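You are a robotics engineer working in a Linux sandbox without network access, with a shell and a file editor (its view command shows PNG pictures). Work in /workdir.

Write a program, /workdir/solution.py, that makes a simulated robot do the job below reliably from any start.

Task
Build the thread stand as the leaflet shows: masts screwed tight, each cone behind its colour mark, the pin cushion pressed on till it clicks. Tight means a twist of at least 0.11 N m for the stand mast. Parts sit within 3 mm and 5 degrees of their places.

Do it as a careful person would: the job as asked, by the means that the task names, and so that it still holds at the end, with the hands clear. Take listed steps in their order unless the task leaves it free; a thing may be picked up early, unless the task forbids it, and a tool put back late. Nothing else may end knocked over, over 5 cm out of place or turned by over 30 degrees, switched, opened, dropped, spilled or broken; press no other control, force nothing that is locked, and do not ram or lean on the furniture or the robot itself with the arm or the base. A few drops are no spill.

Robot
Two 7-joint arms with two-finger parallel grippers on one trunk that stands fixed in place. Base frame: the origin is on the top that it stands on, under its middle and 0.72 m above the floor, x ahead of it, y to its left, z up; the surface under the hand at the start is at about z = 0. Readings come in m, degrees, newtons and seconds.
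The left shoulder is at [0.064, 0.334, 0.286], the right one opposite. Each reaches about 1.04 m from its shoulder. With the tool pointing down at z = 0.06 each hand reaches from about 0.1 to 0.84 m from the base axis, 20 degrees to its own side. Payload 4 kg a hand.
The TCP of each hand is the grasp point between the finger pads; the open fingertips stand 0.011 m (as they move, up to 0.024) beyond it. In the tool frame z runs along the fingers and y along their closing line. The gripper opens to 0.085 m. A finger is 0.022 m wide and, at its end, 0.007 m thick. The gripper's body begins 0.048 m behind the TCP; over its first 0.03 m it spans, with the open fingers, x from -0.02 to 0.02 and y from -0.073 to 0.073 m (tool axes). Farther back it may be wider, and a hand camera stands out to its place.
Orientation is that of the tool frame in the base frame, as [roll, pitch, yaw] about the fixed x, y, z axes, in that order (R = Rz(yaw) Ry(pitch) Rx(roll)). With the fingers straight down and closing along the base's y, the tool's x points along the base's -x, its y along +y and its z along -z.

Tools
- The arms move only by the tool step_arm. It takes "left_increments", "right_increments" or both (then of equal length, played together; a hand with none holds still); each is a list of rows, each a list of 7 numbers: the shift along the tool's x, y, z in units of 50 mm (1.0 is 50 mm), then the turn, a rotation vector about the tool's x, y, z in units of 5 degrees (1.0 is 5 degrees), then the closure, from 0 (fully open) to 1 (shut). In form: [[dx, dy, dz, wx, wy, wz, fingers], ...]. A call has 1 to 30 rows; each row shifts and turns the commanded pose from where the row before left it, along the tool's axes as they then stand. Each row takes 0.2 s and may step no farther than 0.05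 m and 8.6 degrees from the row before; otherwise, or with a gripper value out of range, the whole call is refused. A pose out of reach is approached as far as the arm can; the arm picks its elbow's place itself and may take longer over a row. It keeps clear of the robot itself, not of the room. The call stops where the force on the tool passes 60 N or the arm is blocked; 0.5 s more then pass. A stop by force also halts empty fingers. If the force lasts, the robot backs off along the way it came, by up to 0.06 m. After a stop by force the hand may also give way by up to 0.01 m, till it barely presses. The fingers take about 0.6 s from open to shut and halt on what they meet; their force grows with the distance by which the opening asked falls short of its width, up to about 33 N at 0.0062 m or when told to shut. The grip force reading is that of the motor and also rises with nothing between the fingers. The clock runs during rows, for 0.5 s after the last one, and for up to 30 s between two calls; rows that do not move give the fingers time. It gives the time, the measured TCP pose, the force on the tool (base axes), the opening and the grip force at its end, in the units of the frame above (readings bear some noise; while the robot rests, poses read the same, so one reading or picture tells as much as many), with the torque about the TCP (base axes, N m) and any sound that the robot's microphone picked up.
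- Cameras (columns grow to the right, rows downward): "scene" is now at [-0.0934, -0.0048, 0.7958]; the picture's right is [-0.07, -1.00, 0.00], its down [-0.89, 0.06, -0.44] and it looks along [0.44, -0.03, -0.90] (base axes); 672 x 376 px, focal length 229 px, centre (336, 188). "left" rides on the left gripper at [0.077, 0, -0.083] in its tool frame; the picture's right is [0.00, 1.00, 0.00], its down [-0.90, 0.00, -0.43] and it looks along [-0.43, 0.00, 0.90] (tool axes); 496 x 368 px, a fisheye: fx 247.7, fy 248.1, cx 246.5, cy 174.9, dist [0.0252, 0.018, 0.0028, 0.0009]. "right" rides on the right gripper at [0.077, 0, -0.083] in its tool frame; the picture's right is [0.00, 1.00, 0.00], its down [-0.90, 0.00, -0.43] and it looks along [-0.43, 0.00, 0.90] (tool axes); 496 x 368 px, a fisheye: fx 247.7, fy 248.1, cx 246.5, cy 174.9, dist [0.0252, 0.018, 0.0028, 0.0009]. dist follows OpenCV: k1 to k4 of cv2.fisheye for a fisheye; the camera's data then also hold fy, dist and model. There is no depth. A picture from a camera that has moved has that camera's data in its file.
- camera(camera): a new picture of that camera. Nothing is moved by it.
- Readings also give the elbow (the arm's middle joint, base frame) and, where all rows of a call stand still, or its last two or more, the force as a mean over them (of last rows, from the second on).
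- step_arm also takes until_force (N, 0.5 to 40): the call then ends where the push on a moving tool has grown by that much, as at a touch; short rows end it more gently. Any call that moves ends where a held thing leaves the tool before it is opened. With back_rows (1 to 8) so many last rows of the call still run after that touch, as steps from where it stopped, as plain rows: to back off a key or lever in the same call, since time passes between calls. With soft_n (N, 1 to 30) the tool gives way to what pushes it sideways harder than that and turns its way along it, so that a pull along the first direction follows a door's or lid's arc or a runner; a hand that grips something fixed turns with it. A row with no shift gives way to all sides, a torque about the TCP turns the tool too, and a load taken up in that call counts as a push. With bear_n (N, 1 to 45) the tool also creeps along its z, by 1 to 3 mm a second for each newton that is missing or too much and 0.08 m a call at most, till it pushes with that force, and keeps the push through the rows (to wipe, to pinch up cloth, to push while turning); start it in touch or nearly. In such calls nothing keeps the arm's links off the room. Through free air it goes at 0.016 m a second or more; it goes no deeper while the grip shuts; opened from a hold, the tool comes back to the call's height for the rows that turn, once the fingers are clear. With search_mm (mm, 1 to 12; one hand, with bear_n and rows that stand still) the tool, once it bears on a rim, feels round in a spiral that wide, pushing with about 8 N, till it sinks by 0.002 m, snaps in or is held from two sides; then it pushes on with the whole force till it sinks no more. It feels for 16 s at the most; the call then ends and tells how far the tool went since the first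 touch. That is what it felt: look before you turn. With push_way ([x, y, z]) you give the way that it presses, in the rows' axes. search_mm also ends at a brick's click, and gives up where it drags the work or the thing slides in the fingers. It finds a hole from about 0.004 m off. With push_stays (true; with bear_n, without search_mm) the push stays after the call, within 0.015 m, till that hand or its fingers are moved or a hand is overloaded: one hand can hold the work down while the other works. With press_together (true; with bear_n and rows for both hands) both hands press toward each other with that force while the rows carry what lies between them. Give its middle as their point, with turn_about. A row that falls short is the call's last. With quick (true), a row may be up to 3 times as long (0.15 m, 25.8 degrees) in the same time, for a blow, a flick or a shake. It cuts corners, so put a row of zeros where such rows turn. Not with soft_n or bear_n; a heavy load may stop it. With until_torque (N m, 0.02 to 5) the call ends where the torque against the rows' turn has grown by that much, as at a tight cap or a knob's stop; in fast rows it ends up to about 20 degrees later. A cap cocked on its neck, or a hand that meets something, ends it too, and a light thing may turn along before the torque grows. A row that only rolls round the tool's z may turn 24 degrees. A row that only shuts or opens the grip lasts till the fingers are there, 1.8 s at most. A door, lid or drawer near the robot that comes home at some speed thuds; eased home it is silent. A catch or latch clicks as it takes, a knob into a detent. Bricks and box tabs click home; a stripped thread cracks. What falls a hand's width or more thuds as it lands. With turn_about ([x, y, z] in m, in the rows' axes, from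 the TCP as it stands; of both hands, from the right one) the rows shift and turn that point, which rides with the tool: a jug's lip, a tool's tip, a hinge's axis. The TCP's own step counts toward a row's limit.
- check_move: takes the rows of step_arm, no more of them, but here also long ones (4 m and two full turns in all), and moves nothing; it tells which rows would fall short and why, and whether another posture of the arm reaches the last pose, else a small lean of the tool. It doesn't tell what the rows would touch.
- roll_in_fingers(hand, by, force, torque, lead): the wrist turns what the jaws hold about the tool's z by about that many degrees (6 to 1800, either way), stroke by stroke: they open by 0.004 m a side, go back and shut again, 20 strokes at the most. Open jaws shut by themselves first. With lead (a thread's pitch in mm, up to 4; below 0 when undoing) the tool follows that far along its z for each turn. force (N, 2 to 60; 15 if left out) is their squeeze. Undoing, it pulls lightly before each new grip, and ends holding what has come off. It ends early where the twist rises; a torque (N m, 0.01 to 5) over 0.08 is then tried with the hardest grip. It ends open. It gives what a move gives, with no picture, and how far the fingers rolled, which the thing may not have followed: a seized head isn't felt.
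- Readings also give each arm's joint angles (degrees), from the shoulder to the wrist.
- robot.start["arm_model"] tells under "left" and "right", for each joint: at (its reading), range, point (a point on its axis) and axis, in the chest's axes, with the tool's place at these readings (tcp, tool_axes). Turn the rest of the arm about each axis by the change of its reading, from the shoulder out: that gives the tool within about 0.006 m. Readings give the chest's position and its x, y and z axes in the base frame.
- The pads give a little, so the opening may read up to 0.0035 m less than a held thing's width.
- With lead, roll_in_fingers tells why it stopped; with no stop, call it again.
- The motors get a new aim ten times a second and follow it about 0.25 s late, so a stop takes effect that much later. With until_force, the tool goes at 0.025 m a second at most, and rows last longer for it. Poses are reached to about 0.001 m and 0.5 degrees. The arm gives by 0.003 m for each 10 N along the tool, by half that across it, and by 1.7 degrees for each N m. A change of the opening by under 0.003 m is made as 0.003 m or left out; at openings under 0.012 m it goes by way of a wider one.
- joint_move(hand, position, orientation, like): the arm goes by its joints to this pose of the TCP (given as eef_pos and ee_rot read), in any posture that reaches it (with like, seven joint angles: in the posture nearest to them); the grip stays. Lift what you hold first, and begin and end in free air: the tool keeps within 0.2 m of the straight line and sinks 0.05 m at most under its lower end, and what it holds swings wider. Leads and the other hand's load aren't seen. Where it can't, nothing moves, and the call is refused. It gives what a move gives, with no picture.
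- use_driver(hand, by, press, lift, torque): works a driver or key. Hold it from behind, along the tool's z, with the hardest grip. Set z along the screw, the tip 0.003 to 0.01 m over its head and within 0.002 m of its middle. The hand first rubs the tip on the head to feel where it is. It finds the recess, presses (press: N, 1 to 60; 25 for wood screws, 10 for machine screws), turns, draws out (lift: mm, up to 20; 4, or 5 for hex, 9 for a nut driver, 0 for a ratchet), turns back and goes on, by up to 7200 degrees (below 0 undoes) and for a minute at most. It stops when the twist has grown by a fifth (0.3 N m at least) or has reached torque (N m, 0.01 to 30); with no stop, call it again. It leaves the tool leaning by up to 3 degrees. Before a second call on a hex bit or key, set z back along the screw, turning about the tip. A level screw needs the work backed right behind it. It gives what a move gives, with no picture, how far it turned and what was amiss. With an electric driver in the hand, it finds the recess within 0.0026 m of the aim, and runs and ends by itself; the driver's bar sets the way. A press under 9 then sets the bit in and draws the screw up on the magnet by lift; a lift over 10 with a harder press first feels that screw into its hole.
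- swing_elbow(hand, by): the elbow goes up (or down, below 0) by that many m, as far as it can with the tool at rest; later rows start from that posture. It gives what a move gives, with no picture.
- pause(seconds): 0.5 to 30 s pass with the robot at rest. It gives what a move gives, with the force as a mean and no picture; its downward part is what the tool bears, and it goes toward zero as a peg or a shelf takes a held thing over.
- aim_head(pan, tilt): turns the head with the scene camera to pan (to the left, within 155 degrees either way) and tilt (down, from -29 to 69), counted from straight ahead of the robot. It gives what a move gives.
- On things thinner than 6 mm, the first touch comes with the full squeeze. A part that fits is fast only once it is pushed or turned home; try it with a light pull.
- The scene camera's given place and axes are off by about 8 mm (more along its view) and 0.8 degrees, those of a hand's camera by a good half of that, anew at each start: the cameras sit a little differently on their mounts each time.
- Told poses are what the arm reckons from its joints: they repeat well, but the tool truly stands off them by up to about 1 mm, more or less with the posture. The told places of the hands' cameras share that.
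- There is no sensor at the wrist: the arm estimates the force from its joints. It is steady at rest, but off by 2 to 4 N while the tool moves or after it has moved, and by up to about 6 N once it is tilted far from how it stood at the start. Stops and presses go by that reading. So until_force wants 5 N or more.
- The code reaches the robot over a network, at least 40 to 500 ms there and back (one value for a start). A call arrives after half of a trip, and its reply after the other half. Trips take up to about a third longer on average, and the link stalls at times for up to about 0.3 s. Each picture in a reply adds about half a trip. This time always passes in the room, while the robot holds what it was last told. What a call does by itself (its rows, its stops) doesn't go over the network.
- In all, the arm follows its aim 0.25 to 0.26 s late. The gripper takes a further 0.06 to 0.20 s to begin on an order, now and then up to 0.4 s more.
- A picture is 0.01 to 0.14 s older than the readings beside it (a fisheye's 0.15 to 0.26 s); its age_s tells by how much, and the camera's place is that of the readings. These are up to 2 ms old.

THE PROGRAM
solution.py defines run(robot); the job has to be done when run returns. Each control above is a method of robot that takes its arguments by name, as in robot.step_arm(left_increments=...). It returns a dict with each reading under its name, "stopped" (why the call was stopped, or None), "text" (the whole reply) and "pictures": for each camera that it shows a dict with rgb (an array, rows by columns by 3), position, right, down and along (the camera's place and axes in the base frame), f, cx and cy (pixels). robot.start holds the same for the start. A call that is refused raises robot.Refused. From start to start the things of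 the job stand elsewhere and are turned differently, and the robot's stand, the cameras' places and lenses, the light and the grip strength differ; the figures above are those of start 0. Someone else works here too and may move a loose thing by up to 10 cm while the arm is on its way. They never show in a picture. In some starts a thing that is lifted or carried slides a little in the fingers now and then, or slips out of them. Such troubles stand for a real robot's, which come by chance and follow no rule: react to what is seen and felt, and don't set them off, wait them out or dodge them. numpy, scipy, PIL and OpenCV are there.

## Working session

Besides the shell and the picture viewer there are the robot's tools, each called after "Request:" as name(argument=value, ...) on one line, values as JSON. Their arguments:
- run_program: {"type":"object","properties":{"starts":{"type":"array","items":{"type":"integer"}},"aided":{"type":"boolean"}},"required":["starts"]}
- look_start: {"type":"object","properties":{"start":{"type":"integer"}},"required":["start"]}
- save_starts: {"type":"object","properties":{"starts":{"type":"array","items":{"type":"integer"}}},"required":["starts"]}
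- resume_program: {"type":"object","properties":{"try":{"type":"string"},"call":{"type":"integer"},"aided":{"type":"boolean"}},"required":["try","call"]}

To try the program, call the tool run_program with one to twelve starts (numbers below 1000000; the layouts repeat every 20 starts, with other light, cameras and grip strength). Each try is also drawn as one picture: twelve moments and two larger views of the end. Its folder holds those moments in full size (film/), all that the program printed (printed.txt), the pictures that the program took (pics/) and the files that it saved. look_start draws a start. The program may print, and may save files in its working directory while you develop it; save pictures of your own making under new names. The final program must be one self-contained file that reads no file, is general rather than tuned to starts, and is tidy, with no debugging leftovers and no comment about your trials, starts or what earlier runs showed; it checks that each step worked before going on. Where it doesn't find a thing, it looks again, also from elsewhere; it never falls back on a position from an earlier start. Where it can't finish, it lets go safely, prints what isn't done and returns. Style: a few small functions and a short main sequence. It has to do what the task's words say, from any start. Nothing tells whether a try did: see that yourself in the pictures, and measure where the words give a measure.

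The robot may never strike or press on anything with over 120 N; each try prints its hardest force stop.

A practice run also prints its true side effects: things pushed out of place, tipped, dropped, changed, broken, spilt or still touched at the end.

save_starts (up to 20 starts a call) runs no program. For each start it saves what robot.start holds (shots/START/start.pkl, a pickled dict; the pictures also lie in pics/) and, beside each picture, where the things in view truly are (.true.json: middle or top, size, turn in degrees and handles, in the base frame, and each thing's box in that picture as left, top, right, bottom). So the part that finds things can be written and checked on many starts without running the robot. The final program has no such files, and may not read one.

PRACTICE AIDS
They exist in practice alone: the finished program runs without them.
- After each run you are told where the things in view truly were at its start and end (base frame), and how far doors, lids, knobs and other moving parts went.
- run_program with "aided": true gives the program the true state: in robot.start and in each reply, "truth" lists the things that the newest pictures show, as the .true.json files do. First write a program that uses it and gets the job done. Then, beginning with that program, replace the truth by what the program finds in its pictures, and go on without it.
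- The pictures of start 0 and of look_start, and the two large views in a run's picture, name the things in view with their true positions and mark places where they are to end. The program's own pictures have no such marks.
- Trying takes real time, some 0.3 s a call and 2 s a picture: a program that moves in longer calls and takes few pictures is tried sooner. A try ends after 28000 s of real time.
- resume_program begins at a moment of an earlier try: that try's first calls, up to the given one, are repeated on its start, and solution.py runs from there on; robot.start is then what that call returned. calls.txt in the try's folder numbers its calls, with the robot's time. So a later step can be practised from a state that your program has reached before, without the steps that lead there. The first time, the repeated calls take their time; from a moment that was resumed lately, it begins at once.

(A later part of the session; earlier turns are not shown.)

```bash
cd /workdir && cat src/f_job.py
```

```text
# ---------------------------------------------------------------- the work

# Places to look from: x, y, z and yaw, for the left hand; the right hand's are their mirror images.
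ROUND_BASE = ((0, -0.05, 0.21, 200), (0, 0.04, 0.23, 135), (0, -0.05, 0.21, 70), (0, 0.04, 0.23, 5))
OVERVIEW = ((0.33, 0.14, 0.28, 45), (0.42, 0.3, 0.26, 90), (0.26, 0.3, 0.26, 90), (0.28, 0.3, 0.28, 180),
            (0.42, 0.38, 0.28, 180), (0.33, 0.46, 0.33, 135))
OUTSKIRTS = ((0.22, 0.1, 0.3, 30), (0.3, 0.15, 0.33, 160), (0.45, 0.35, 0.33, 120), (0.3, 0.32, 0.33, 45),
             (0.35, 0.55, 0.33, 180), (0.2, 0.6, 0.33, 135))
VARIANTS = (((0, 0, 0), 0), ((0.02, 0.02, 0.02), 12), ((0, -0.02, 0.02), -12))  # shift of those places, head's pan
RESTING, ASIDE = 25, 135  # bearings at which a hand is parked
THREAD = 1680  # degrees that take a mast down its stud, with strokes to spare in which the pads slip on it
STUCK = 0.09  # N m of twist that tell a mast at its stop from one that still runs
ROUNDS, PATIENCE = 60, 10  # most looks over the table in all, and in a row without a part going in


class Builder:
    """Does the steps of the job with both arms, one at a time."""

    def __init__(self, robot):
        self.robot, self.arms = robot, [Arm(robot, "left"), Arm(robot, "right")]
        self.table, self.hub, self.backdrops = Table(self.arms), None, []
        self.variants, self.shift = itertools.cycle(VARIANTS), (0, 0, 0)

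    def park(self, arm, bearing=RESTING):
        """Takes a hand out of the way, and unwinds its arm there."""
        if arm.parked != bearing:
            arm.travel(arm.rest(bearing), self.table.airspace())
            if arm.wound > 20:
                arm.jump(arm.rest(bearing))
            arm.parked = bearing

    def travel(self, arm, goal):
        """Takes a hand to a pose, once the other is out of its way."""
        other = self.arms[arm is self.arms[0]]
        if arm.parked:
            self.park(arm)
        if other.parked != ASIDE:
            self.park(other)
        self.park(other, ASIDE if norm(goal[:2, 3] - other.shoulder[:2]) < 0.16 else RESTING)
        try:
            arm.travel(goal, self.table.airspace())
        except OutOfReach:
            self.park(arm)
            arm.travel(goal, self.table.airspace())

    # -------- looking

    def look(self, arm, places, origin=(0, 0, 0)):
        """A hand's views from some places, counted from an origin."""
        views = []
        for x, y, z, yaw in places:
            place = np.add(self.shift, origin) + (x, y * arm.side, z)
            self.travel(arm, pose(place, yaw * arm.side * UP) @ DOWN)
            views.append(arm.view())
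        return views

    def glimpse(self, pan):
        """The head's view, and the base's rough pose in it."""
        self.robot.aim_head(pan=pan, tilt=64)
        scene = View(self.robot.camera(camera="scene")["pictures"]["scene"], np.zeros(6))
        ahead = (abs(CELLS[..., 0] - 0.3) < 0.2) & (abs(CELLS[..., 1]) < 0.35)
        found = search(BASE, sum(BASE.rests, []), [scene], FLAT, ahead)
        return scene, needed("base", max(found, key=rating, default=(0, None)))

    def first_survey(self):
        """Calibrates the hands' cameras on the base, and finds the trays and the parts; from other places each time."""
        self.table, (self.shift, pan), close, wide = Table(self.arms), next(self.variants), [], []
        for arm in self.arms:
            arm.jump(arm.rest(RESTING))
            arm.parked = RESTING
        scene, self.table.base = self.glimpse(pan)
        self.hub = (max(self.table.base[0, 3], 0.26), self.table.base[1, 3], 0)
        for arm in self.arms:
            close.append(self.look(arm, ROUND_BASE, self.hub))
            self.table.base = calibrate(close[-1], self.table.base)
            wide.append(self.look(arm, OVERVIEW))
        self.table.furnish(scene, close, wide)
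        self.table.update(wide)
        self.backdrops = [self.table.unhidden(view) for view in sum(close + wide, [])]

    def survey(self, thorough):
        """Looks the table over for where the base, the trays and the parts now are; if thorough, its outskirts too."""
        if not self.backdrops:
            self.first_survey()
            return
        close, far, wide = zip(*[(self.look(arm, ROUND_BASE, self.hub), self.look(arm, OUTSKIRTS if thorough else ()),
                                  self.look(arm, OVERVIEW)) for arm in self.arms])
        self.table.refurnish(close, wide)
        left_to_right = far[0], wide[0], close[0], close[1], wide[1], far[1]
        self.table.update([[view.since(self.backdrops) for view in views] for views in left_to_right if views])

    def sight_base(self, view):
        """The base's pose in a close view."""
        views = [self.table.unhidden(view)]
        base = fit(BASE, self.table.base, views, (0.005, 0.005, 0.0015, 0.2, 0.2, 2),
                   reaches=(10, 8, 6, 4, 3, 2, 2, 1.5, 1, 1))
        dbg('   base', round(outlined(BASE, base, views), 2), ((base - self.table.base)[:3, 3] / MM).round(1))
        if outlined(BASE, base, views) < 0.3:
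            raise Trouble("the base is not where it was")
        self.table.base = level(base)
        return base

    def sight_loose(self, arm, part):
        """Corrects the pose of a standing part by a close view, which must also show its colour."""
        views, moves = self.table.facing([arm.view()], part, part.T), MM * grid(range(-12, 13), range(-12, 13), [0])
        scores = agreement(part.looks, part.T, views, moves, by_paint=False) * (1 - 20 * norm(moves))
        rough = pose(moves[scores.argmax()]) @ part.T
        T = max((refine(part.looks, rough, views), rough), key=lambda T: outlined(part.looks, T, views))
        dbg('   sharpen', part.name, round(outlined(part.looks, T, views), 2), ((T - part.T)[:3, 3] / MM).round(1), tilt_of(T[:3, 2]).round(1))
        note('sharpen', part, arm, T)
        if outlined(part.looks, T, views) < 0.25 or trueness(part.shape, T, views) < 0.75 * self.table.trust(part):
            raise self.table.miss(part, f"the {part.name} is not where it was seen")
        part.T = part.spun(T, part.T)

    def inspect(self, part):
        """Looks closely at a loose part from three sides, for its exact place and for which end is which.

        Where a part shows up again after it was missed there, a fainter outline will do.
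        """
        arm, tools = Judge(self.table, part).viewpoints(self.arms)
        arm.grip(STROKE)
        views = []
        for tool in tools:
            self.travel(arm, tool)
            views.append(arm.view())
        T, score = self.table.locate(part, views)
        dbg('   inspect', part.name, round(score, 2), (middle_of(part.shape, T) / MM).round(1), ((middle_of(part.shape, T) - middle_of(part.shape, part.T)) / MM).round(1), tilt_of(T[:3, 2]).round(1))
        note('inspect', part, arm, T, table=self.table)
        least = {SPINDLE: 0.2, MAST: 0.3}.get(part.shape, 0.4)
        if score < max(least * self.table.trust(part), 0.2):
            raise self.table.miss(part, f"the {part.name} is not where it was seen")
        part.T, part.doubted = max(part.twins(T), key=lambda twin: twin[2, 2]), False
        part.trace = None if score > 0.45 else part.trace

    def sight_held(self, arm, part):
        """Looks at the held part and at the base; gives the tool's pose that puts the part in its seat."""
        if not arm.loaded():
            raise Slipped(f"the {part.name} has slipped out of the fingers")
        view, start, reaches = arm.view(), arm.tool @ arm.hold, (8, 6, 4, 3, 2, 2, 1.5, 1, 1)
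        T = fit(part.shape, start, [view], (0.0015, 0.0015, 0.004, 0.5, 2, 0.3), start, reaches=reaches)
        if abs((inverse(start) @ T)[2, 3]) < 2 * MM:
            T = fit(part.shape, start, [view], (0.0015, 0.0015, 0.0003, 0.5, 1, 0.3), start, reaches=reaches)
        base = self.sight_base(view.behind([apply(T, piece) for piece in part.shape.pieces]))
        seat = part.spun(pose(apply(base, part.seat[:3, 3])) @ yawed(turn_of(self.table.base)[2]), T)
        dbg('   align', part.name, 'score', round(outlined(part.shape, T, [view]), 2), 'hold change', ((inverse(start) @ T)[:3, 3] / MM).round(1), turn_of(inverse(start) @ T).round(1), 'off', ((T - seat)[:3, 3] / MM).round(1), 'base z', round(base[2, 3] / MM, 1))
        note('align', part, arm, T, base)
        return seat @ inverse(T) @ arm.tool

    def sight_seated(self, arm, part):
        """Checks in a close view that a part sits in its place."""
        view = arm.view()
        seat = self.sight_base(view) @ part.seat
        views = self.table.facing([view], part, seat)
        T = fit(part.looks, seat, views, (0.002, 0.002, 0.003, 2, 2, 1))
        dbg('   check', part.name, round(outlined(part.looks, T, views), 2), ((T - seat)[:3, 3] / MM).round(1), turn_of(T @ inverse(seat)).round(1))
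        note('check', part, arm, T, self.table.base)
        if outlined(part.looks, T, views) < 0.25 or norm((T - seat)[:3, 3]) > 5 * MM:
            part.T, part.placed = seat, part.shape is MAST
            raise Trouble(f"the {part.name} does not sit in its place")

    # -------- taking and putting

    def hover(self, arm, part, T, grasp):
        """Takes the open hand to just over a grasp on a part at this pose."""
        arm.grip(grasp.gape)
        rise = apply(T, part.shape.points)[:, 2].max() + 0.02 - apply(T @ grasp.tool, grasp.cloud)[:, 2].min()
        self.travel(arm, lifted(T @ grasp.tool, max(rise, 0)))

    def straddle(self, arm, part, goal, back=0):
        """Lowers the open fingers round a part; the last `back` metres go along the fingers."""
        behind = goal @ pose(-back * UP)
        touched = arm.follow(line(arm.aim, behind, 5 * MM) + line(behind, goal, 5 * MM), until_force=10)
        if touched and norm((arm.tool - goal)[:3, 3]) > 4 * MM:
            raise Trouble(f"the fingers met something at the {part.name}")

    def pick(self, arm, part, grasp):
        """Grips a loose part and lifts it."""
        if arm.wound > 60:
            self.park(arm)
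        back = 0.035 if lies(part.T) else 0
        self.hover(arm, part, part.T, grasp.moved(grasp.tool @ pose(-back * UP)))
        if not back:
            self.sight_loose(arm, part)
            arm.move(lifted(part.T @ grasp.tool, (arm.aim - part.T @ grasp.tool)[2, 3] - 0.012))
        self.straddle(arm, part, part.T @ grasp.tool, back)
        arm.grip(0)
        if abs(arm.opening - grasp.width) > 5 * MM:
            raise self.table.miss(part, f"the fingers missed the {part.name}")
        hold = inverse(arm.tool) @ part.T
        hold[1, 3] -= apply(hold, grasp.tool[2, 3] * UP)[1]
        arm.held, arm.grasp = part, grasp.moved(inverse(hold))
        arm.move(lifted(arm.aim, 0.03), 0.008)
        part.T, part.racked = None, False

    def withdraw(self, arm, part, gape):
        """Opens the hand, and takes it up clear of a part."""
        arm.held = None
        arm.grip(gape)
        top = apply(self.table.where(part), part.shape.points)[:, 2].max()
        arm.move(lifted(arm.aim, top + 0.02 - apply(arm.aim, hand(arm.opening))[:, 2].min()))

    def over(self, arm, T, height):
        """Carries the held part to a height over a pose; gives the tool's pose with the part there."""
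        cost, T = Judge(self.table, arm.held).best(arm, T, arm.grasp)
        if cost == np.inf:
            raise Trouble(f"the hand has no room to put the {arm.held.name} there")
        self.travel(arm, lifted(T @ arm.grasp.tool, height))
        return T @ arm.grasp.tool

    def put_down(self, arm, T):
        """Lowers the held part to a pose till it touches, and lets it go."""
        part, goal = arm.held, self.over(arm, T, 0.02)
        for force in (6, 8):
            if arm.short_of(goal) > 2 * MM:
                arm.feel(lifted(goal, -0.012), 2 * MM, force)
        dbg('   put', part.name, 'short', round(arm.short_of(goal) / MM, 1), arm.force)
        part.T, part.trace = goal @ arm.hold, T[:3, 3]
        self.withdraw(arm, part, arm.grasp.gape)

    def drag(self, part):
        """Draws a part that no grasp reaches into the open, with the shut fingers pressed on its top."""
        arm, tool, shift = Judge(self.table, part).drag(self.arms)
        arm.grip(0)
        self.travel(arm, lifted(tool, 0.03))
        if not arm.feel(lifted(tool, -8 * MM), 2 * MM, 6):
            raise self.table.miss(part, f"the fingers do not meet the {part.name}")
        start = lifted(arm.aim, -3 * MM)
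        arm.follow([start] * 2 + line(start, pose(shift) @ start, 3 * MM), until_force=30)
        dbg('   put', part.name, 'short', round(arm.short_of(tool) / MM, 1), arm.force)
        arm.move(lifted(arm.aim, 0.04))
        part.T, part.doubted = pose(0.7 * shift) @ part.T, True

    def make_sure(self, part):
        if part.T is None:
            raise Trouble(f"the {part.name} is not found")
        if lies(part.T) or (part.doubted and not part.racked):
            self.inspect(part)

    def fetch(self, part):
        """Takes a part in a grasp with which it can go on its seat; gives the arm that holds it.

        If need be, another part is first moved out of the fingers' way, and this one is put down another way round.
        """
        for moves in range(6):
            self.make_sure(part)
            other = Judge(self.table, part).hindrance(self.arms) if moves < 2 else None
            if other:
                dbg('Trouble: moving', other.name)
                self.make_sure(other)
            taken = other or part
            plan = Judge(self.table, taken).plan(self.arms, aside=taken is other)
            if plan is None:
                self.drag(taken)
                continue
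            arm, taken.T, grasp, stop = plan
            self.pick(arm, taken, grasp)
            if stop is None:
                return arm
            self.put_down(arm, stop)
        raise Trouble(f"no grasp takes the {part.name} to its seat")

    # -------- the leaflet's steps

    def insert(self, arm, part):
        """Sets the held part on its seat, by sight and, where that falls short, by feel."""
        clear, slack = part.depth + 6 * MM, 0.45 * min(part.depth, 0.014)
        self.over(arm, self.table.base @ part.seat, clear + 0.025)
        goal = self.sight_held(arm, part)
        for attempt in range(3):
            if arm.feel(lifted(goal, clear), 5 * MM, 15):
                raise Trouble(f"something is in the way of the {part.name}")
            goal = self.sight_held(arm, part)
            arm.move(lifted(goal, clear - 2 * MM))
            arm.feel(lifted(goal, -5 * MM), 2 * MM, 6)
            dbg('   insert', part.name, 'short', round(arm.short_of(goal) / MM, 1), ((arm.tool - goal)[:2, 3] / MM).round(1), arm.force)
            if arm.short_of(goal) > slack and attempt:
                arm.grope(3 * MM * attempt)
                arm.feel(lifted(arm.aim, -arm.short_of(goal) - 5 * MM), 2 * MM, 6)
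                dbg('   groped', part.name, 'short', round(arm.short_of(goal) / MM, 1), ((arm.tool - goal)[:2, 3] / MM).round(1), arm.force)
            if arm.short_of(goal) < slack:
                part.placed, part.trace = True, None
                self.withdraw(arm, part, arm.grasp.gape)
                self.sight_seated(arm, part)
                return
            arm.move(lifted(arm.aim, (goal - arm.aim)[2, 3] + clear), 0.008)
        raise Trouble(f"the {part.name} does not go on its seat")

    def turn(self, arm, start, angle, width):
        """One stroke with the hardest grip; gives the twist that was left on the hand at its end."""
        arm.closure = 1.0
        arm.glide([start] * 5 + line(start, start @ yawed(angle), 0.01))
        twist = arm.twist
        arm.grip(width + 8 * MM)
        return twist - arm.twist

    def screw(self, part):
        """Turns a mast down its stud, stroke by stroke, and on against its stop till the pads have slipped on it."""
        (arm, spin, angle), grasp, twists = Judge(self.table, part).stroke(self.arms), part.grasp(), []
        self.hover(arm, part, self.table.where(part) @ spin, grasp)
        self.sight_seated(arm, part)
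        start = self.table.where(part) @ spin @ grasp.tool
        self.straddle(arm, part, start)
        for turned in range(angle, 2 * THREAD, angle):
            twists.append(self.turn(arm, start, angle, grasp.width))
            dbg('   stroke', turned, round(twists[-1], 3))
            if turned > THREAD and np.mean(twists[-3:]) > STUCK:
                break
            arm.move(start)
        else:
            raise Trouble("the mast does not get tight")
        part.seat[2, 3] = BASE.height
        self.withdraw(arm, part, grasp.gape)
        self.sight_seated(arm, part)

    def clicked(self):
        return any("snap" in arm.heard for arm in self.arms)

    def press(self, part):
        """Presses the pin cushion with the shut fingers, harder and harder, till it clicks."""
        shut = fist(part.shape.height)
        arm, T = Judge(self.table, part).easiest(self.arms, shut)
        self.hover(arm, part, T, shut)
        arm.feel(lifted(T @ shut.tool, -0.01), 2 * MM, 6)
        for _ in range(16):
            if self.clicked() or norm(arm.force) > 52 or arm.follow([lifted(arm.aim, -2.5 * MM)]):
                break
            dbg('   press', arm.tool[2, 3], arm.force, arm.heard)
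        arm.move(lifted(arm.aim, 0.06))
        arm.grip(part.grasp().gape)
        self.sight_seated(arm, part)
        if not self.clicked():
            raise Trouble("the pin cushion does not click")

    def install(self, part):
        """Puts a part in its place, or makes sure that it is there already, and fastens it."""
        dbg('== ', part.name)
        if part.placed:
            arm, T = Judge(self.table, part).easiest(self.arms, part.grasp())
            self.hover(arm, part, T, part.grasp())
            self.sight_seated(arm, part)
        else:
            for arm in self.arms:
                arm.heard = ""
            self.insert(self.fetch(part), part)
        if part.shape is MAST:
            self.screw(part)
        if part.shape is CUSHION:
            self.press(part)
        part.done = True

    def to_do(self):
        return [part for part in self.table.parts if not part.done]

    def advance(self):
        """Installs the parts in their order till one gives trouble; tells whether any went in."""
        parts = self.to_do()
        for part in parts:
            if not self.attempt(self.install, part):
                part.doubted = True
                break
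            print("In place:", part.name)
        return parts[0].done

    # -------- after trouble

    def attempt(self, step, *arguments):
        """Tries a step and tells whether it worked; a pose that gave trouble is shunned from then on."""
        try:
            step(*arguments)
            return True
        except (Trouble, self.robot.Refused, np.linalg.LinAlgError, cv2.error) as trouble:
            print("Trouble:", trouble)
            for arm in self.arms:
                if not arm.parked and not isinstance(trouble, Slipped):
                    arm.shunned.append(arm.goal)
            return False

    def put_away(self, arm):
        """Puts the held part down at a free place, upright if it can."""
        judge, spots = Judge(self.table, arm.held), self.table.spots(arm.held.shape)
        if not spots:
            raise Trouble(f"there is no free place for the {arm.held.name}")
        self.put_down(arm, min(spots, key=lambda T: judge.best(arm, T, arm.grasp)[0] + 5 * lies(T)))

    def lower(self, arm):
        """Lowers the held part where it is, till it rests on something."""
        arm.feel(lifted(arm.aim, -arm.aim[2, 3]), 5 * MM, 8)

    def free(self, arm):
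        """Gets a hand empty, open and out of the way."""
        for step in (self.put_away, self.put_away, self.lower):
            if arm.loaded():
                self.attempt(step, arm)
        if arm.held:
            part, arm.held = arm.held, None
            part.trace = arm.tool[:3, 3]
            part.placed = norm((arm.tool @ arm.hold - self.table.base @ part.seat)[:2, 3]) < 0.02
        if not arm.parked:
            arm.grip(min(arm.opening + 0.015, STROKE))
            arm.move(lifted(arm.aim, max(0.2 - arm.aim[2, 3], 0)))
        self.park(arm)
        arm.grip(STROKE)

    def let_go(self):
        """Frees both hands, the working one first."""
        for arm in sorted(self.arms, key=lambda arm: arm.parked):
            self.attempt(self.free, arm)


def run(robot):
    builder, setbacks = Builder(robot), 0
    for _ in range(ROUNDS):
        if builder.attempt(builder.survey, setbacks > 2):
            if not builder.to_do():
                print("The thread stand is built.")
                return
            if builder.advance():
                setbacks = 0
        builder.let_go()
        setbacks += 1
        if setbacks > PATIENCE:
            break
    undone = [part.name for part in builder.to_do()] or ["the last check" if builder.table.parts else "the whole stand"]
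    print("Not done:", ", ".join(undone))
```

```bash
cd /workdir && cat src/c_vision.py; cat dev/v.py dev/nv.py; cat dev/logwrap.py
```

```text
# ---------------------------------------------------------------- seeing

EDGE = 0.04  # change of brightness per pixel, as a share of it, that counts as half an edge


def sample(image, uv, how=cv2.INTER_LINEAR):
    return cv2.remap(image, np.float32(uv), None, how)


def likeness(colours, paints):
    look = np.float32([PAINT[paint] for paint in paints])
    return np.exp(-0.125 * (((colours - look[:, :3]) / look[:, 3:]) ** 2).sum(-1))


def colours_of(rgb):
    """A picture in the terms of PAINT, with the light's cast taken out by the look of the mat."""
    logs = np.log(rgb)
    red, green, blue = cv2.split(logs)
    colour = np.dstack([logs.mean(2), red - green, blue - green])
    mat = (green > red + 0.1) & (green > blue + 0.03)
    return colour - np.float32(np.median(colour[mat], 0) - PAINT["mat"][:3] if mat.mean() > 0.02 else (4.8, 0, 0))


def edges_of(rgb):
    """A picture's edges: their direction as a vector at twice its angle, and their strength."""
    light = 32 * cv2.GaussianBlur(rgb.mean(2), (0, 0), 8)[..., None]
    dx, dy = cv2.Scharr(rgb, -1, 1, 0) / light, cv2.Scharr(rgb, -1, 0, 1) / light
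    return np.dstack([(dx * dx - dy * dy).sum(2), 2 * (dx * dy).sum(2), (dx * dx + dy * dy).sum(2)])


class View:
    """A picture with its camera; `mount` is that camera's correction: a shift and a turn in its own axes."""

    def __init__(self, picture, mount):
        self.picture, self.mount, self.told = picture, mount, pose(picture["position"])
        axes = np.transpose([picture[key] for key in ("right", "down", "along")])
        self.told[:3, :3] = Rotation.from_matrix(axes).as_matrix()
        rgb = cv2.GaussianBlur(np.float32(picture["rgb"]), (0, 0), 0.7) + 15
        self.colour, self.tensor = colours_of(rgb), edges_of(rgb)
        self.lines = self.tensor[..., :2] / (self.tensor[..., 2:] + np.float32(EDGE ** 2))
        self.odd = 1 - np.maximum(likeness(self.colour, ["mat"]), likeness(self.colour, ["wood"]))
        self.open = np.pad(np.ones_like(rgb[3:-3, 3:-3, 0]), 3)

    @property
    def pose(self):
        return self.told @ pose(self.mount[:3], self.mount[3:])

    @property
    def eye(self):
        return self.pose[:3, 3]

    def project(self, points):
        """The pixels of points."""
        lens, camera = self.picture, self.pose
        v = (points - camera[:3, 3]) @ camera[:3, :3]
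        if "dist" in lens:
            r = norm(v[..., :2]) + 1e-9
            angle = np.arctan2(r, v[..., 2])
            scale = angle * np.polyval([*lens["dist"][::-1], 1], angle ** 2) / r
        else:
            scale = 1 / np.maximum(v[..., 2], 1e-3)
        return v[..., :2] * scale[..., None] * (lens["f"], lens.get("fy", lens["f"])) + (lens["cx"], lens["cy"])

    def shifts(self, points):
        """The pixels of points, and how they shift with each metre along x, y and z."""
        uv = self.project(points)
        return uv, (self.project(points[:, None] + 1e-4 * np.eye(3)) - uv[:, None]) / 1e-4

    def striking(self):
        """How much each pixel stands out from the mat and the trays."""
        return self.odd * (2 * cv2.GaussianBlur(norm(self.lines), (0, 0), 4)).clip(0, 1)

    def behind(self, pieces):
        """The same view without what these convex clouds of points hide."""
        view, mask = copy.copy(self), np.ones_like(self.open)
        for points in pieces:
            cv2.fillConvexPoly(mask, cv2.convexHull(np.int32(self.project(points))), 0)
        view.open = self.open * cv2.erode(mask, np.ones((7, 7)))
        return view

    def since(self, backdrops):
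        """The same view with those edges dimmed that a backdrop, a view from the same place, showed as well."""
        earlier = next((view for view in backdrops if np.allclose(view.told, self.told, atol=0.035)), None)
        if earlier is None:
            return self
        view, ground = copy.copy(self), self.eye * (1, 1, 0) + box((-0.15, 0.15), (-0.15, 0.15), (0.01, 0.01), 0.1)
        warp = cv2.findHomography(earlier.project(ground), self.project(ground))[0]
        old = cv2.warpPerspective(earlier.lines * earlier.open[..., None], warp, self.open.shape[::-1])
        same = np.max([(np.roll(old, shift, (0, 1)) * self.lines).sum(-1) for shift in grid(*[(-1, 0, 1)] * 2)], 0)
        view.lines = self.lines * (1 - same / (norm(self.lines) ** 2 + 1e-9)).clip(0.25, 1)[..., None]
        return view


def sight(view, shape, T):
    """Edge points of a shape at a pose, with their pixels, shifts and normals, and its painted spots."""
    edges, ways, spots, paints = shape.features(apply(inverse(T), view.eye))
    edges = apply(T, edges)
    uv, shift = view.shifts(edges)
    normal = np.einsum("ni,nij->nj", ways @ T[:3, :3].T, shift)[:, ::-1] * (1, -1)
    return edges, uv, shift, normal / (norm(normal)[:, None] + 1e-9), apply(T, spots), paints


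def doubled(normal):
    return np.float32(np.c_[normal[:, 0] ** 2 - normal[:, 1] ** 2, 2 * normal.prod(1)])


def agreement(shape, T, views, moves=np.zeros((1, 3)), by_paint=True):
    """How well the pictures bear out a shape at a pose, from 0 to 1, for each of some small moves of it."""
    sums = np.zeros((4, len(moves)))
    for view in views:
        _, uv, shift, normal, spots, paints = sight(view, shape, T)
        uv = uv + np.tensordot(moves, shift, (1, 1))
        seen = sample(view.open, uv) / len(normal)
        sums[:2] += (seen * (sample(view.lines, uv) * doubled(normal)).sum(-1)).sum(1), seen.sum(1)
        if by_paint and len(spots):
            uv, shift = view.shifts(spots)
            uv = uv + np.tensordot(moves, shift, (1, 1))
            seen = sample(view.open, uv) / len(spots)
            sums[2:] += (seen * likeness(sample(view.colour, uv), paints)).sum(1), seen.sum(1)
    return sums[0].clip(0) / (sums[1] + 0.08 + 0.07 * len(views)) * (sums[2] + 0.02) / (sums[3] + 0.02)


def outlined(shape, T, views):
    """How well the pictures' edges alone bear out a shape at a pose."""
    return agreement(shape, T, views, by_paint=False)[0]


def trueness(shape, T, views):
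    """For a cone: how well its own colour fits the pictures, as a share of the colour that fits best."""
    scores = {cone: agreement(cone, T, views)[0] + 1e-9 for cone in CONES.values() if shape.paint in THREADS}
    return scores[shape] / max(scores.values()) if scores else 1


def edge_offsets(view, uv, normal, reach):
    """How far along each normal the picture's edge lies, in pixels, and how clear it is."""
    steps = np.arange(-2 * reach, 2 * reach + 0.6, 0.5)
    path = uv[:, None] + normal[:, None] * steps[:, None]
    tensor = sample(view.tensor, path, cv2.INTER_CUBIC)
    across = (tensor[..., :2] * doubled(normal)[:, None]).sum(-1)
    slope = np.sqrt((tensor[..., 2] + across).clip(1e-9))
    before, here, after = slope[:, :-2], slope[:, 1:-1], slope[:, 2:]
    clear = (across / (tensor[..., 2].clip(0) + EDGE ** 2)).clip(0) * sample(view.open, path)
    clear = clear[:, 1:-1] * (here > before) * (here >= after)
    offset = steps[1:-1] + 0.25 * (after - before) / np.maximum(2 * here - before - after, 1e-9)
    pick = np.arange(len(uv)), (clear * np.sqrt(here) / (1 + (offset / reach) ** 2)).argmax(1)
    return offset[pick].clip(-2 * reach, 2 * reach), clear[pick] ** 2


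def fit(shape, T, views, slack, frame=np.eye(4), mount_slack=None, reaches=(4, 4, 3, 2, 2, 1.5, 1, 1)):
    """Moves a shape till its edges lie on the pictures' edges; `slack` tells how free its six ways in `frame` are.

    With `mount_slack` the mount of the views' camera is fitted along with it.
    """
    prior = 1 / np.r_[slack, np.zeros(6) if mount_slack is None else mount_slack].clip(1e-9) ** 2
    moved = np.r_[np.zeros(6), np.zeros(6) if mount_slack is None else views[0].mount]
    axes = frame[:3, :3]
    for reach in reaches:
        matrix, vector, middle = np.diag(prior), -prior * moved, middle_of(shape, T)
        for view in views:
            points, uv, shift, normal, _, _ = sight(view, shape, T)
            offset, clear = edge_offsets(view, uv, normal, reach)
            pull, camera = np.einsum("nij,nj->ni", shift, normal), view.pose[:3, :3]
            rows = np.hstack([pull @ axes, np.radians(np.cross(points - middle, pull)) @ axes,
                              -pull @ camera, -np.radians(np.cross(points - view.eye, pull)) @ camera])
            weighed = rows.T * clear / (1 + (1.5 * offset / reach) ** 2) ** 2
            matrix, vector = matrix + weighed @ rows, vector + weighed @ offset
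        step = np.linalg.solve(matrix, vector)
        moved += step
        T = pose(middle + axes @ step[:3], axes @ step[3:6]) @ pose(-middle) @ T
        if mount_slack is not None:
            views[0].mount[:] = moved[6:]
    return T


# ---------------------------------------------------------------- finding things on a map of the table

CELL = 2.5 * MM
CELLS = np.dstack(np.meshgrid(np.arange(-0.05, 0.75, CELL), np.arange(-0.8, 0.8, CELL), 0, indexing="ij"))
FLAT = np.zeros(CELLS.shape[:2], np.float32)
NUDGES = 1.5 * MM * grid((-1, 0, 1), (-1, 0, 1), [0])


def cells_of(points):
    index = np.int32((points[..., :2] - CELLS[0, 0, :2]) / CELL + 0.5).clip(0, np.subtract(FLAT.shape, 1))
    return index[..., 0], index[..., 1]


def distance_from(point):
    """How far each cell is from a point, seen from above."""
    return norm(CELLS[..., :2] - point[:2])


def disc(radius):
    return cv2.getStructuringElement(cv2.MORPH_ELLIPSE, (2 * round(radius / CELL) + 1,) * 2)


def relief(things):
    """The height of some shapes at their poses over each cell."""
    heights, pieces = FLAT.copy(), [apply(T, piece) for shape, T in things for piece in shape.pieces]
    for piece in sorted(pieces, key=lambda piece: piece[:, 2].max()):
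        cv2.fillConvexPoly(heights, cv2.convexHull(np.column_stack(cells_of(piece)[::-1])), piece[:, 2].max())
    return heights


def sunk(points, heights):
    """How deep the deepest of some points lies under a map of heights."""
    return (heights[cells_of(points)] - points[:, 2]).max()


def shown(views, paint, points):
    """How much a map of points looks like a paint in the views that see them."""
    votes, count = 0, 0.5
    for view in views:
        uv = view.project(points)
        seen = sample(view.open, uv)
        weight = 1 if paint in ("mat", "wood", "plate") else sample(view.striking(), uv)
        votes, count = votes + seen * weight * likeness(sample(view.colour, uv), [paint]), count + seen
    return cv2.GaussianBlur(votes / count, (0, 0), 2)


def search(shape, rests, views, floor, zone):
    """The best poses of a shape that rests in one of some ways on the floor map, within a zone; the best first."""
    places = CELLS + floor[..., None] * UP
    votes = shown(views, shape.paint, places + core_of(shape, rests[0]))
    moves, found = CELL * grid(range(-6, 7), range(-6, 7), [0]), []
    for rest in rests:
        outline = np.int32(np.round(apply(rest, shape.core)[:, 1::-1] / CELL))
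        kernel = np.zeros((2 * abs(outline).max() + 1,) * 2, np.float32)
        cv2.fillConvexPoly(kernel, cv2.convexHull(outline + len(kernel) // 2), 1)
        covered = zone * cv2.filter2D(votes, -1, kernel / kernel.sum())
        peaks = (covered == cv2.dilate(covered, np.ones((9, 9)))) & (covered > 0.2 * covered.max() + 0.01)
        for place in places[peaks][np.argsort(-covered[peaks])[:6 + 24 // len(rests)]]:
            scores = agreement(shape, pose(place) @ rest, views, moves) * zone[cells_of(place + moves)]
            found.append((scores.max(), pose(place + moves[scores.argmax()]) @ rest))
    return sorted(found, key=rating, reverse=True)


def refine(shape, T, views):
    """The exact pose of a shape that rests about there."""
    if isinstance(shape, Slab):
        return fit(shape, T, views, (0.005, 0.005, 0.0003, 0, 0, 2))
    free = fit(shape, T, views, (0.005, 0.005, 0.002, 5, 5, 5)) if T[2, 2] < 0.999 else T
    if free[2, 2] > 0.99:
        return fit(shape, pose(free[:3, 3]), views, (0.005, 0.005, 0.0005, 0, 0, 0))
    flat = fit(shape, T, views, (0.005, 0.005, 0.0003, 0, 0, 4))
    return flat if lies(T) and 1.1 * agreement(shape, flat, views)[0] > agreement(shape, free, views)[0] else free


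def find(shape, views, floor, zone, enough=0.4):
    """The score and the pose of a shape in a zone; long lists of ways to rest are tried only if others fit badly."""
    best = 0, None
    for rests in shape.rests:
        if best[0] < enough or len(rests) < 20:
            for _, T in search(shape, rests, views, floor, zone)[:5]:
                T = refine(shape, T, views)
                odds = zone[cells_of(core_of(shape, T))] * (1 if T[2, 2] > 0.999 else 0.93)
                best = max(best, (odds * agreement(shape, T, views)[0], T), key=rating)
    return best


def needed(name, found):
    """The pose of something that has to be found."""
    if found[1] is None:
        raise Trouble(f"the {name} is not found")
    return found[1]


def find_tray(views, side, shape, places):
    """The pose of the tray on one side; which way round it stands is told by the shapes at these places on it."""
    T = level(needed("tray", find(TRAY, views, FLAT, side * CELLS[..., 1] > 0.05, 0.2)))
    straight, turned = (sum(agreement(shape, way @ place, views, NUDGES).max() for place in places)
                        for way in (T, T @ yawed(180)))
    return T @ yawed(180 * (turned > straight + 0.2))


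def find_again(name, slab, T, views):
    """The pose of a slab that stood at this pose, and may have been pushed some way."""
    found = needed(name, find(slab, views, FLAT, distance_from(T[:3, 3]) < 0.15, 1))
    found = found @ yawed(180 * (found[:3, 0] @ T[:3, 0] < 0))
    return level(max((refine(slab, start, views) for start in (T, found)), key=lambda T: agreement(slab, T, views)[0]))


def leanings(shape, middle, views):
    """The likeliest poses of a shape near a point, however it is tilted."""
    moves, tries = 3 * MM * grid(range(-5, 6), range(-5, 6), range(-3, 4)), []
    for T in shape.attitudes:
        T = pose(middle - middle_of(shape, T)) @ T
        scores = agreement(shape, T, views, moves)
        tries.append((scores.max(), pose(moves[scores.argmax()]) @ T))
    return [fit(shape, T, views, (0.005, 0.005, 0.005, 8, 8, 8), reaches=np.geomspace(reach, 1, 10))
            for (_, T), reach in itertools.product(sorted(tries, key=rating)[-10:], (4, 9))]


def calibrate(views, guess):
    """Fits a hand camera's mount together with the base that its views show; gives the base's pose."""
    tries, mount = [], views[0].mount
    for shift, turn in itertools.product(circle(0.01, 0, 3), (0, 180)):
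        mount[:] = 0
        T = fit(BASE, pose(shift) @ guess @ yawed(turn), views, (0.03, 0.03, 0, 0, 0, 3),
                mount_slack=(0.005, 0.005, 0.01, 0.5, 0.5, 0.5), reaches=np.geomspace(16, 1, 25))
        tries.append((agreement(BASE, T, views)[0], T, mount.copy()))
    score, T, mount[:] = max(tries, key=rating)
    dbg('calibrated', 'arm', round(score, 2), mount.round(4), T[:2, 3])
    if score < 0.4:
        raise Trouble("the base is not found")
    return T


def read_marks(views, base):
    """The threads' colours in the order of the marks on the base."""
    hues = []
    for x in HOLES:
        spots = apply(base, box((x - 12, x + 12), (-36, -32), (20, 20), 4) * MM)
        pixels = [(view, view.project(spots)[None]) for view in views]
        colours = np.vstack([sample(view.colour, uv)[sample(view.open, uv) > 0.9] for view, uv in pixels])
        hues.append(np.median(colours, 0)[1:])
    return min(itertools.permutations(THREADS),
               key=lambda order: sum(norm(hue - PAINT[thread][1:3]) ** 2 for hue, thread in zip(hues, order)))


def clutter(views, floor):
    """Heights to allow for wherever the pictures show neither the bare mat nor what makes up the floor map."""
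    bare = (shown(views, "mat", CELLS) > 0.45) | (floor > 0)
    taken = cv2.morphologyEx(np.uint8(~bare), cv2.MORPH_OPEN, disc(0.04))
    return np.float32(taken * (2.3 * CELL * ndimage.distance_transform_edt(taken)).clip(0.11, 0.29))
import sys, glob, time
sys.path.insert(0, '/workdir/dev')
from data import *
exec(''.join(open(f).read() for f in sorted(glob.glob('/workdir/src/[a-e]_*.py'))))
import os
def dbg(*a): os.environ.get("DBG") and print(*a)
np.set_printoptions(precision=2, suppress=True, linewidth=220)
def toolpose(r, h): 
    T = np.eye(4); T[:3, :3] = Rotation.from_euler('xyz', r[h + '_ee_rot'], degrees=True).as_matrix(); T[:3, 3] = r[h + '_eef_pos']; return T
def overlay(view, items, scale=3, centre=None, size=120):
    im = cv2.resize(np.ascontiguousarray(view.picture['rgb'][:, :, ::-1]), None, fx=scale, fy=scale, interpolation=cv2.INTER_CUBIC)
    m = cv2.resize(view.open, None, fx=scale, fy=scale) < 0.5; im[m, 0] = np.minimum(im[m, 0].astype(int) + 60, 255)
    for shape, T in items:
        _, uv, _, n, spots, _ = sight(view, shape, T)
        for u, d in zip((uv + 0.5) * scale - 0.5, n):
            t = np.array([d[1], -d[0]]) * 1.5
            cv2.line(im, tuple(np.int32((u - t) * 16)), tuple(np.int32((u + t) * 16)), (255, 0, 255), 1, cv2.LINE_AA, 4)
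    if centre is not None:
        u = (view.project(centre) + 0.5) * scale; im = cv2.getRectSubPix(im, (size * scale, size * scale), tuple(map(float, np.round(u))))
    return im[::-1, ::-1].copy() if 'dist' in view.picture else im
def tile(ims, cols, out='/tmp/s.png'):
    H = max(a.shape[0] for a in ims); W = max(a.shape[1] for a in ims); S = np.zeros((-(-len(ims) // cols) * H, cols * W, 3), np.uint8)
    for i, a in enumerate(ims): S[i // cols * H:i // cols * H + a.shape[0], i % cols * W:i % cols * W + a.shape[1]] = a
    cv2.imwrite(out, S)
def views_of(L):
    mounts = {n: np.zeros(6) for n in ('left', 'right', 'scene')}; V = []; last = L[0][2]
    for i, (name, k, r) in enumerate(L):
        if isinstance(r, str): continue
        if 'left_eef_pos' in r: last = r
        if name == 'camera':
            h = k['camera']
            v = View(r['pictures'][h], mounts[h]).behind([apply(toolpose(last, h), b) for b in fingers(last[h + '_opening'])] if h != 'scene' else ())
            v.name, v.i, v.truth = h, i, r.get('truth', [])
            if h != 'scene': v.tool, v.opening = toolpose(last, h), last[h + '_opening']
            V.append(v)
    return V
def truepose(t, shape): return pose((*t['centre'][:2], t['foot_top_z'][0]), t['yaw'] * UP)
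"""nv.py RUN what name [size scale cols max] : overlays of notes"""
import sys; from v import *
def shape_of(n):
    return {'mast':MAST,'spindle':SPINDLE,'cone holder':HOLDER,'thimble':THIMBLE,'pin cushion':CUSHION,'guide bar':BAR}.get(n) or CONES[n.split()[0]]
def load(d):
    L=log(d) if False else pickle.load(open(d+'/log.pkl','rb')); N=pickle.load(open(d+'/notes.pkl','rb'))
    return L,N
def view_at(L,n):
    i=n['i']
    while L[i][0]!='camera': i-=1
    h=L[i][1]['camera']; p=dict(L[i][2]['pictures'][h]); p['rgb']=cv2.imdecode(p['rgb'],1)
    j=i
    while isinstance(L[j][2],str) or 'left_eef_pos' not in L[j][2]: j-=1
    v=View(p,n['mount'].copy()); v.tool=toolpose(L[j][2],h); v.opening=L[j][2][h+'_opening']
    w=v.behind([apply(v.tool,b) for b in fingers(v.opening)]); w.truth=L[i][2].get('truth',[]); w.i=i
    return w
if __name__=='__main__':
    a=sys.argv; size,scale,cols,mx=[int(x) for x in (a[4:]+['100','3','4','8'][len(a[4:]):])]
    ims=[]
    for d in a[1].split(','):
        L,N=load('/workdir/runs/'+d)
        for n in N:
            if n['what'] in a[2].split(',') and any(x in n['name'] for x in a[3].split(',')):
                v=view_at(L,n); s=shape_of(n['name']); c=apply(n['T'],s.height/2*UP)
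                im=overlay(v,[(s,n['T'])],scale,c,size); cv2.putText(im,'%d %s'%(v.i,n['what']),(3,12),0,0.4,(0,255,255)); ims.append(im)
    tile(ims[:mx],cols)


# ---- development wrapper
import pickle as _pickle, time as _time
_run = run
_out = open('dev.txt', 'w')
_print = print
def dbg(*a, **k): _print(*a, file=_out, flush=True, **k)
def print(*a):
    dbg(*a)
    if a[0] != 'Trouble:': _print(*a)
_notes = []
def _state(t):
    return dict(base=t.base.copy(), trays=list(t.trays), racks=[], clutter=np.float16(t.clutter), parts=[(p.name, p.T, p.racked, p.placed, p.done, p.seat.copy()) for p in t.parts])
def note(what, part, arm, T, base=None, table=None):
    _notes.append(dict(table=table and _state(table), index=_B.table.parts.index(part), what=what, name=part.name, arm=arm.name, T=T.copy(), base=None if base is None else base.copy(), seat=part.seat.copy(), tool=arm.tool.copy(), mount=arm.mount.copy(), i=len(_p.log) - 1))
_rng = np.random.default_rng(int(_time.time() * 1000) % 100000)
_dropped = []
def _drop(s, k):
    key = next(iter(k)); h = key.split('_')[0]; rows = k[key]; arm = [a for a in _B.arms if a.name == h][0]
    if not arm.held or len(k) > 1 or _dropped.count(arm.held) >= max(_DROP, 1) or len(rows) < 12 or norm(np.sum(rows, 0)[:2]) < 1.5: return
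    if not any(x in arm.held.name for x in _WHICH): return
    _dropped.append(arm.held)
    if _rng.random() > _DROP: return
    n = int(_rng.integers(4, len(rows) - 3)); c = max(1 - (arm.grasp.width + 0.02) / STROKE, 0)
    s._r.step_arm(**{key: rows[:n] + [r[:6] + [c] for r in rows[n:n + 3]]})
    r = dict(s._r.step_arm(**{key: [[0] * 6 + [1.0]]}))
    r['stopped'] = 'the held thing left the tool'; r['text'] += '\nINJECTED: the held thing left the tool'
    return r
_surveys = []
_update, _view = Table.update, Arm.view
def _new_view(self):
    v = _view(self); v.i = len(_p.log) - 1; return v
def _new_update(self, sights):
    _surveys.append(dict(sights=[[(v.i, v.mount.copy()) for v in vs] for vs in sights], **_state(self)))
    _update(self, sights)
Table.update, Arm.view = _new_update, _new_view
_init = Builder.__init__
def _new_init(self, robot):
    global _B
    _B = self; _init(self, robot)
Builder.__init__ = _new_init
_attempt, _fails = Builder.attempt, {}
def _new_attempt(self, step, *a):
    ok = _attempt(self, step, *a)
    if not ok and step.__name__ == 'install' and _DROP:
        _fails[a[0]] = _fails.get(a[0], 0) + 1
        if _fails[a[0]] >= 4 + _DROP:
            print('GAVE UP', a[0].name); _attempt(self, self.let_go); raise _Stop
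    return ok
_install, _shifted = Builder.install, set()
def _jolt(T):
    a = _rng.uniform(0, 2 * np.pi); d = _rng.uniform(0.03, 0.1); yaw = _rng.uniform(-12, 12)
    dbg('Trouble: JOLT', round(d * np.cos(a), 3), round(d * np.sin(a), 3), round(yaw))
    return pose((d * np.cos(a), d * np.sin(a), 0)) @ T @ yawed(yaw)
def _new_install(self, part):
    t = self.table; k = t.parts.index(part)
    if 'shift' in _WHICH and k in (0, 1, 6, 12) and (k not in _shifted or k == 0 and -1 not in _shifted):
        k = -1 if k in _shifted else k
        _shifted.add(k)
        if k == -1: t.base = _jolt(t.base)
        elif k != 1:
            side = 0 if k == 6 else 1
            now = _jolt(t.trays[side]); t.carry(t.trays[side], now); t.trays[side] = now
    _install(self, part)
Builder.install = _new_install
class _Stop(Exception): pass
Builder.attempt = _new_attempt
class _Proxy:
    def __init__(s, robot):
        s._r, s.start, s.Refused, s.log, s.n = robot, robot.start, robot.Refused, [('start', {}, robot.start)], 0
    def __getattr__(s, name):
        def call(**k):
            t = _time.time()
            try:
                r = _drop(s, k) if name == 'step_arm' and _DROP else None
                r = r or getattr(s._r, name)(**k)
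            except s.Refused as e:
                s.log.append((name, k, str(e))); dbg('   # REFUSED', name, e); raise
            s.n += 1
            s.log.append((name, k, dict(r)))
            h = k.get('hand') or ('left' if 'left_increments' in k else 'right' if 'right_increments' in k else None)
            keys = ('clock', 'left_', 'right_', 'chest', 'head pan', 'stopped', 'left joints', 'right joints')
            extra = [l for l in r['text'].split('\n') if l and not l.startswith(keys)]
            if h and name != 'check_move':
                dbg('   #%d %s %s t=%s %s %s F%s T%s o=%s g=%s j=%s %s %s %s (%.1fs)' % (s.n, name, h, r.get('clock'), r.get(h + '_eef_pos'), r.get(h + '_ee_rot'), r.get(h + '_ft_force'), r.get(h + '_ft_torque'), r.get(h + '_opening'), r.get(h + '_gripper_force'), [round(j) for j in r.get(h + '_joint angles', [])], {a: (b if 'incr' not in a else len(b)) for a, b in k.items() if a not in ('hand', 'like')}, r['stopped'] or '', extra or '', _time.time() - t))
            else:
                dbg('   #%d %s %s %s (%.1fs)' % (s.n, name, k.get('camera', ''), extra if name != 'camera' else '', _time.time() - t))
            return r
        return call
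def run(robot):
    global _p
    p = _p = _Proxy(robot)
    try:
        _run(p)
    except _Stop:
        pass
    finally:
        for _, _, r in p.log:
            if isinstance(r, dict) and r.get('pictures'):
                r['pictures'] = {n: dict(c, rgb=cv2.imencode('.png', np.ascontiguousarray(c['rgb']))[1]) for n, c in r['pictures'].items()}
        _pickle.dump([(a, b, c if isinstance(c, str) else dict(c)) for a, b, c in p.log], open('log.pkl', 'wb'))
        _pickle.dump(_surveys, open('surveys.pkl', 'wb'))
        _pickle.dump(_notes, open('notes.pkl', 'wb'))
```

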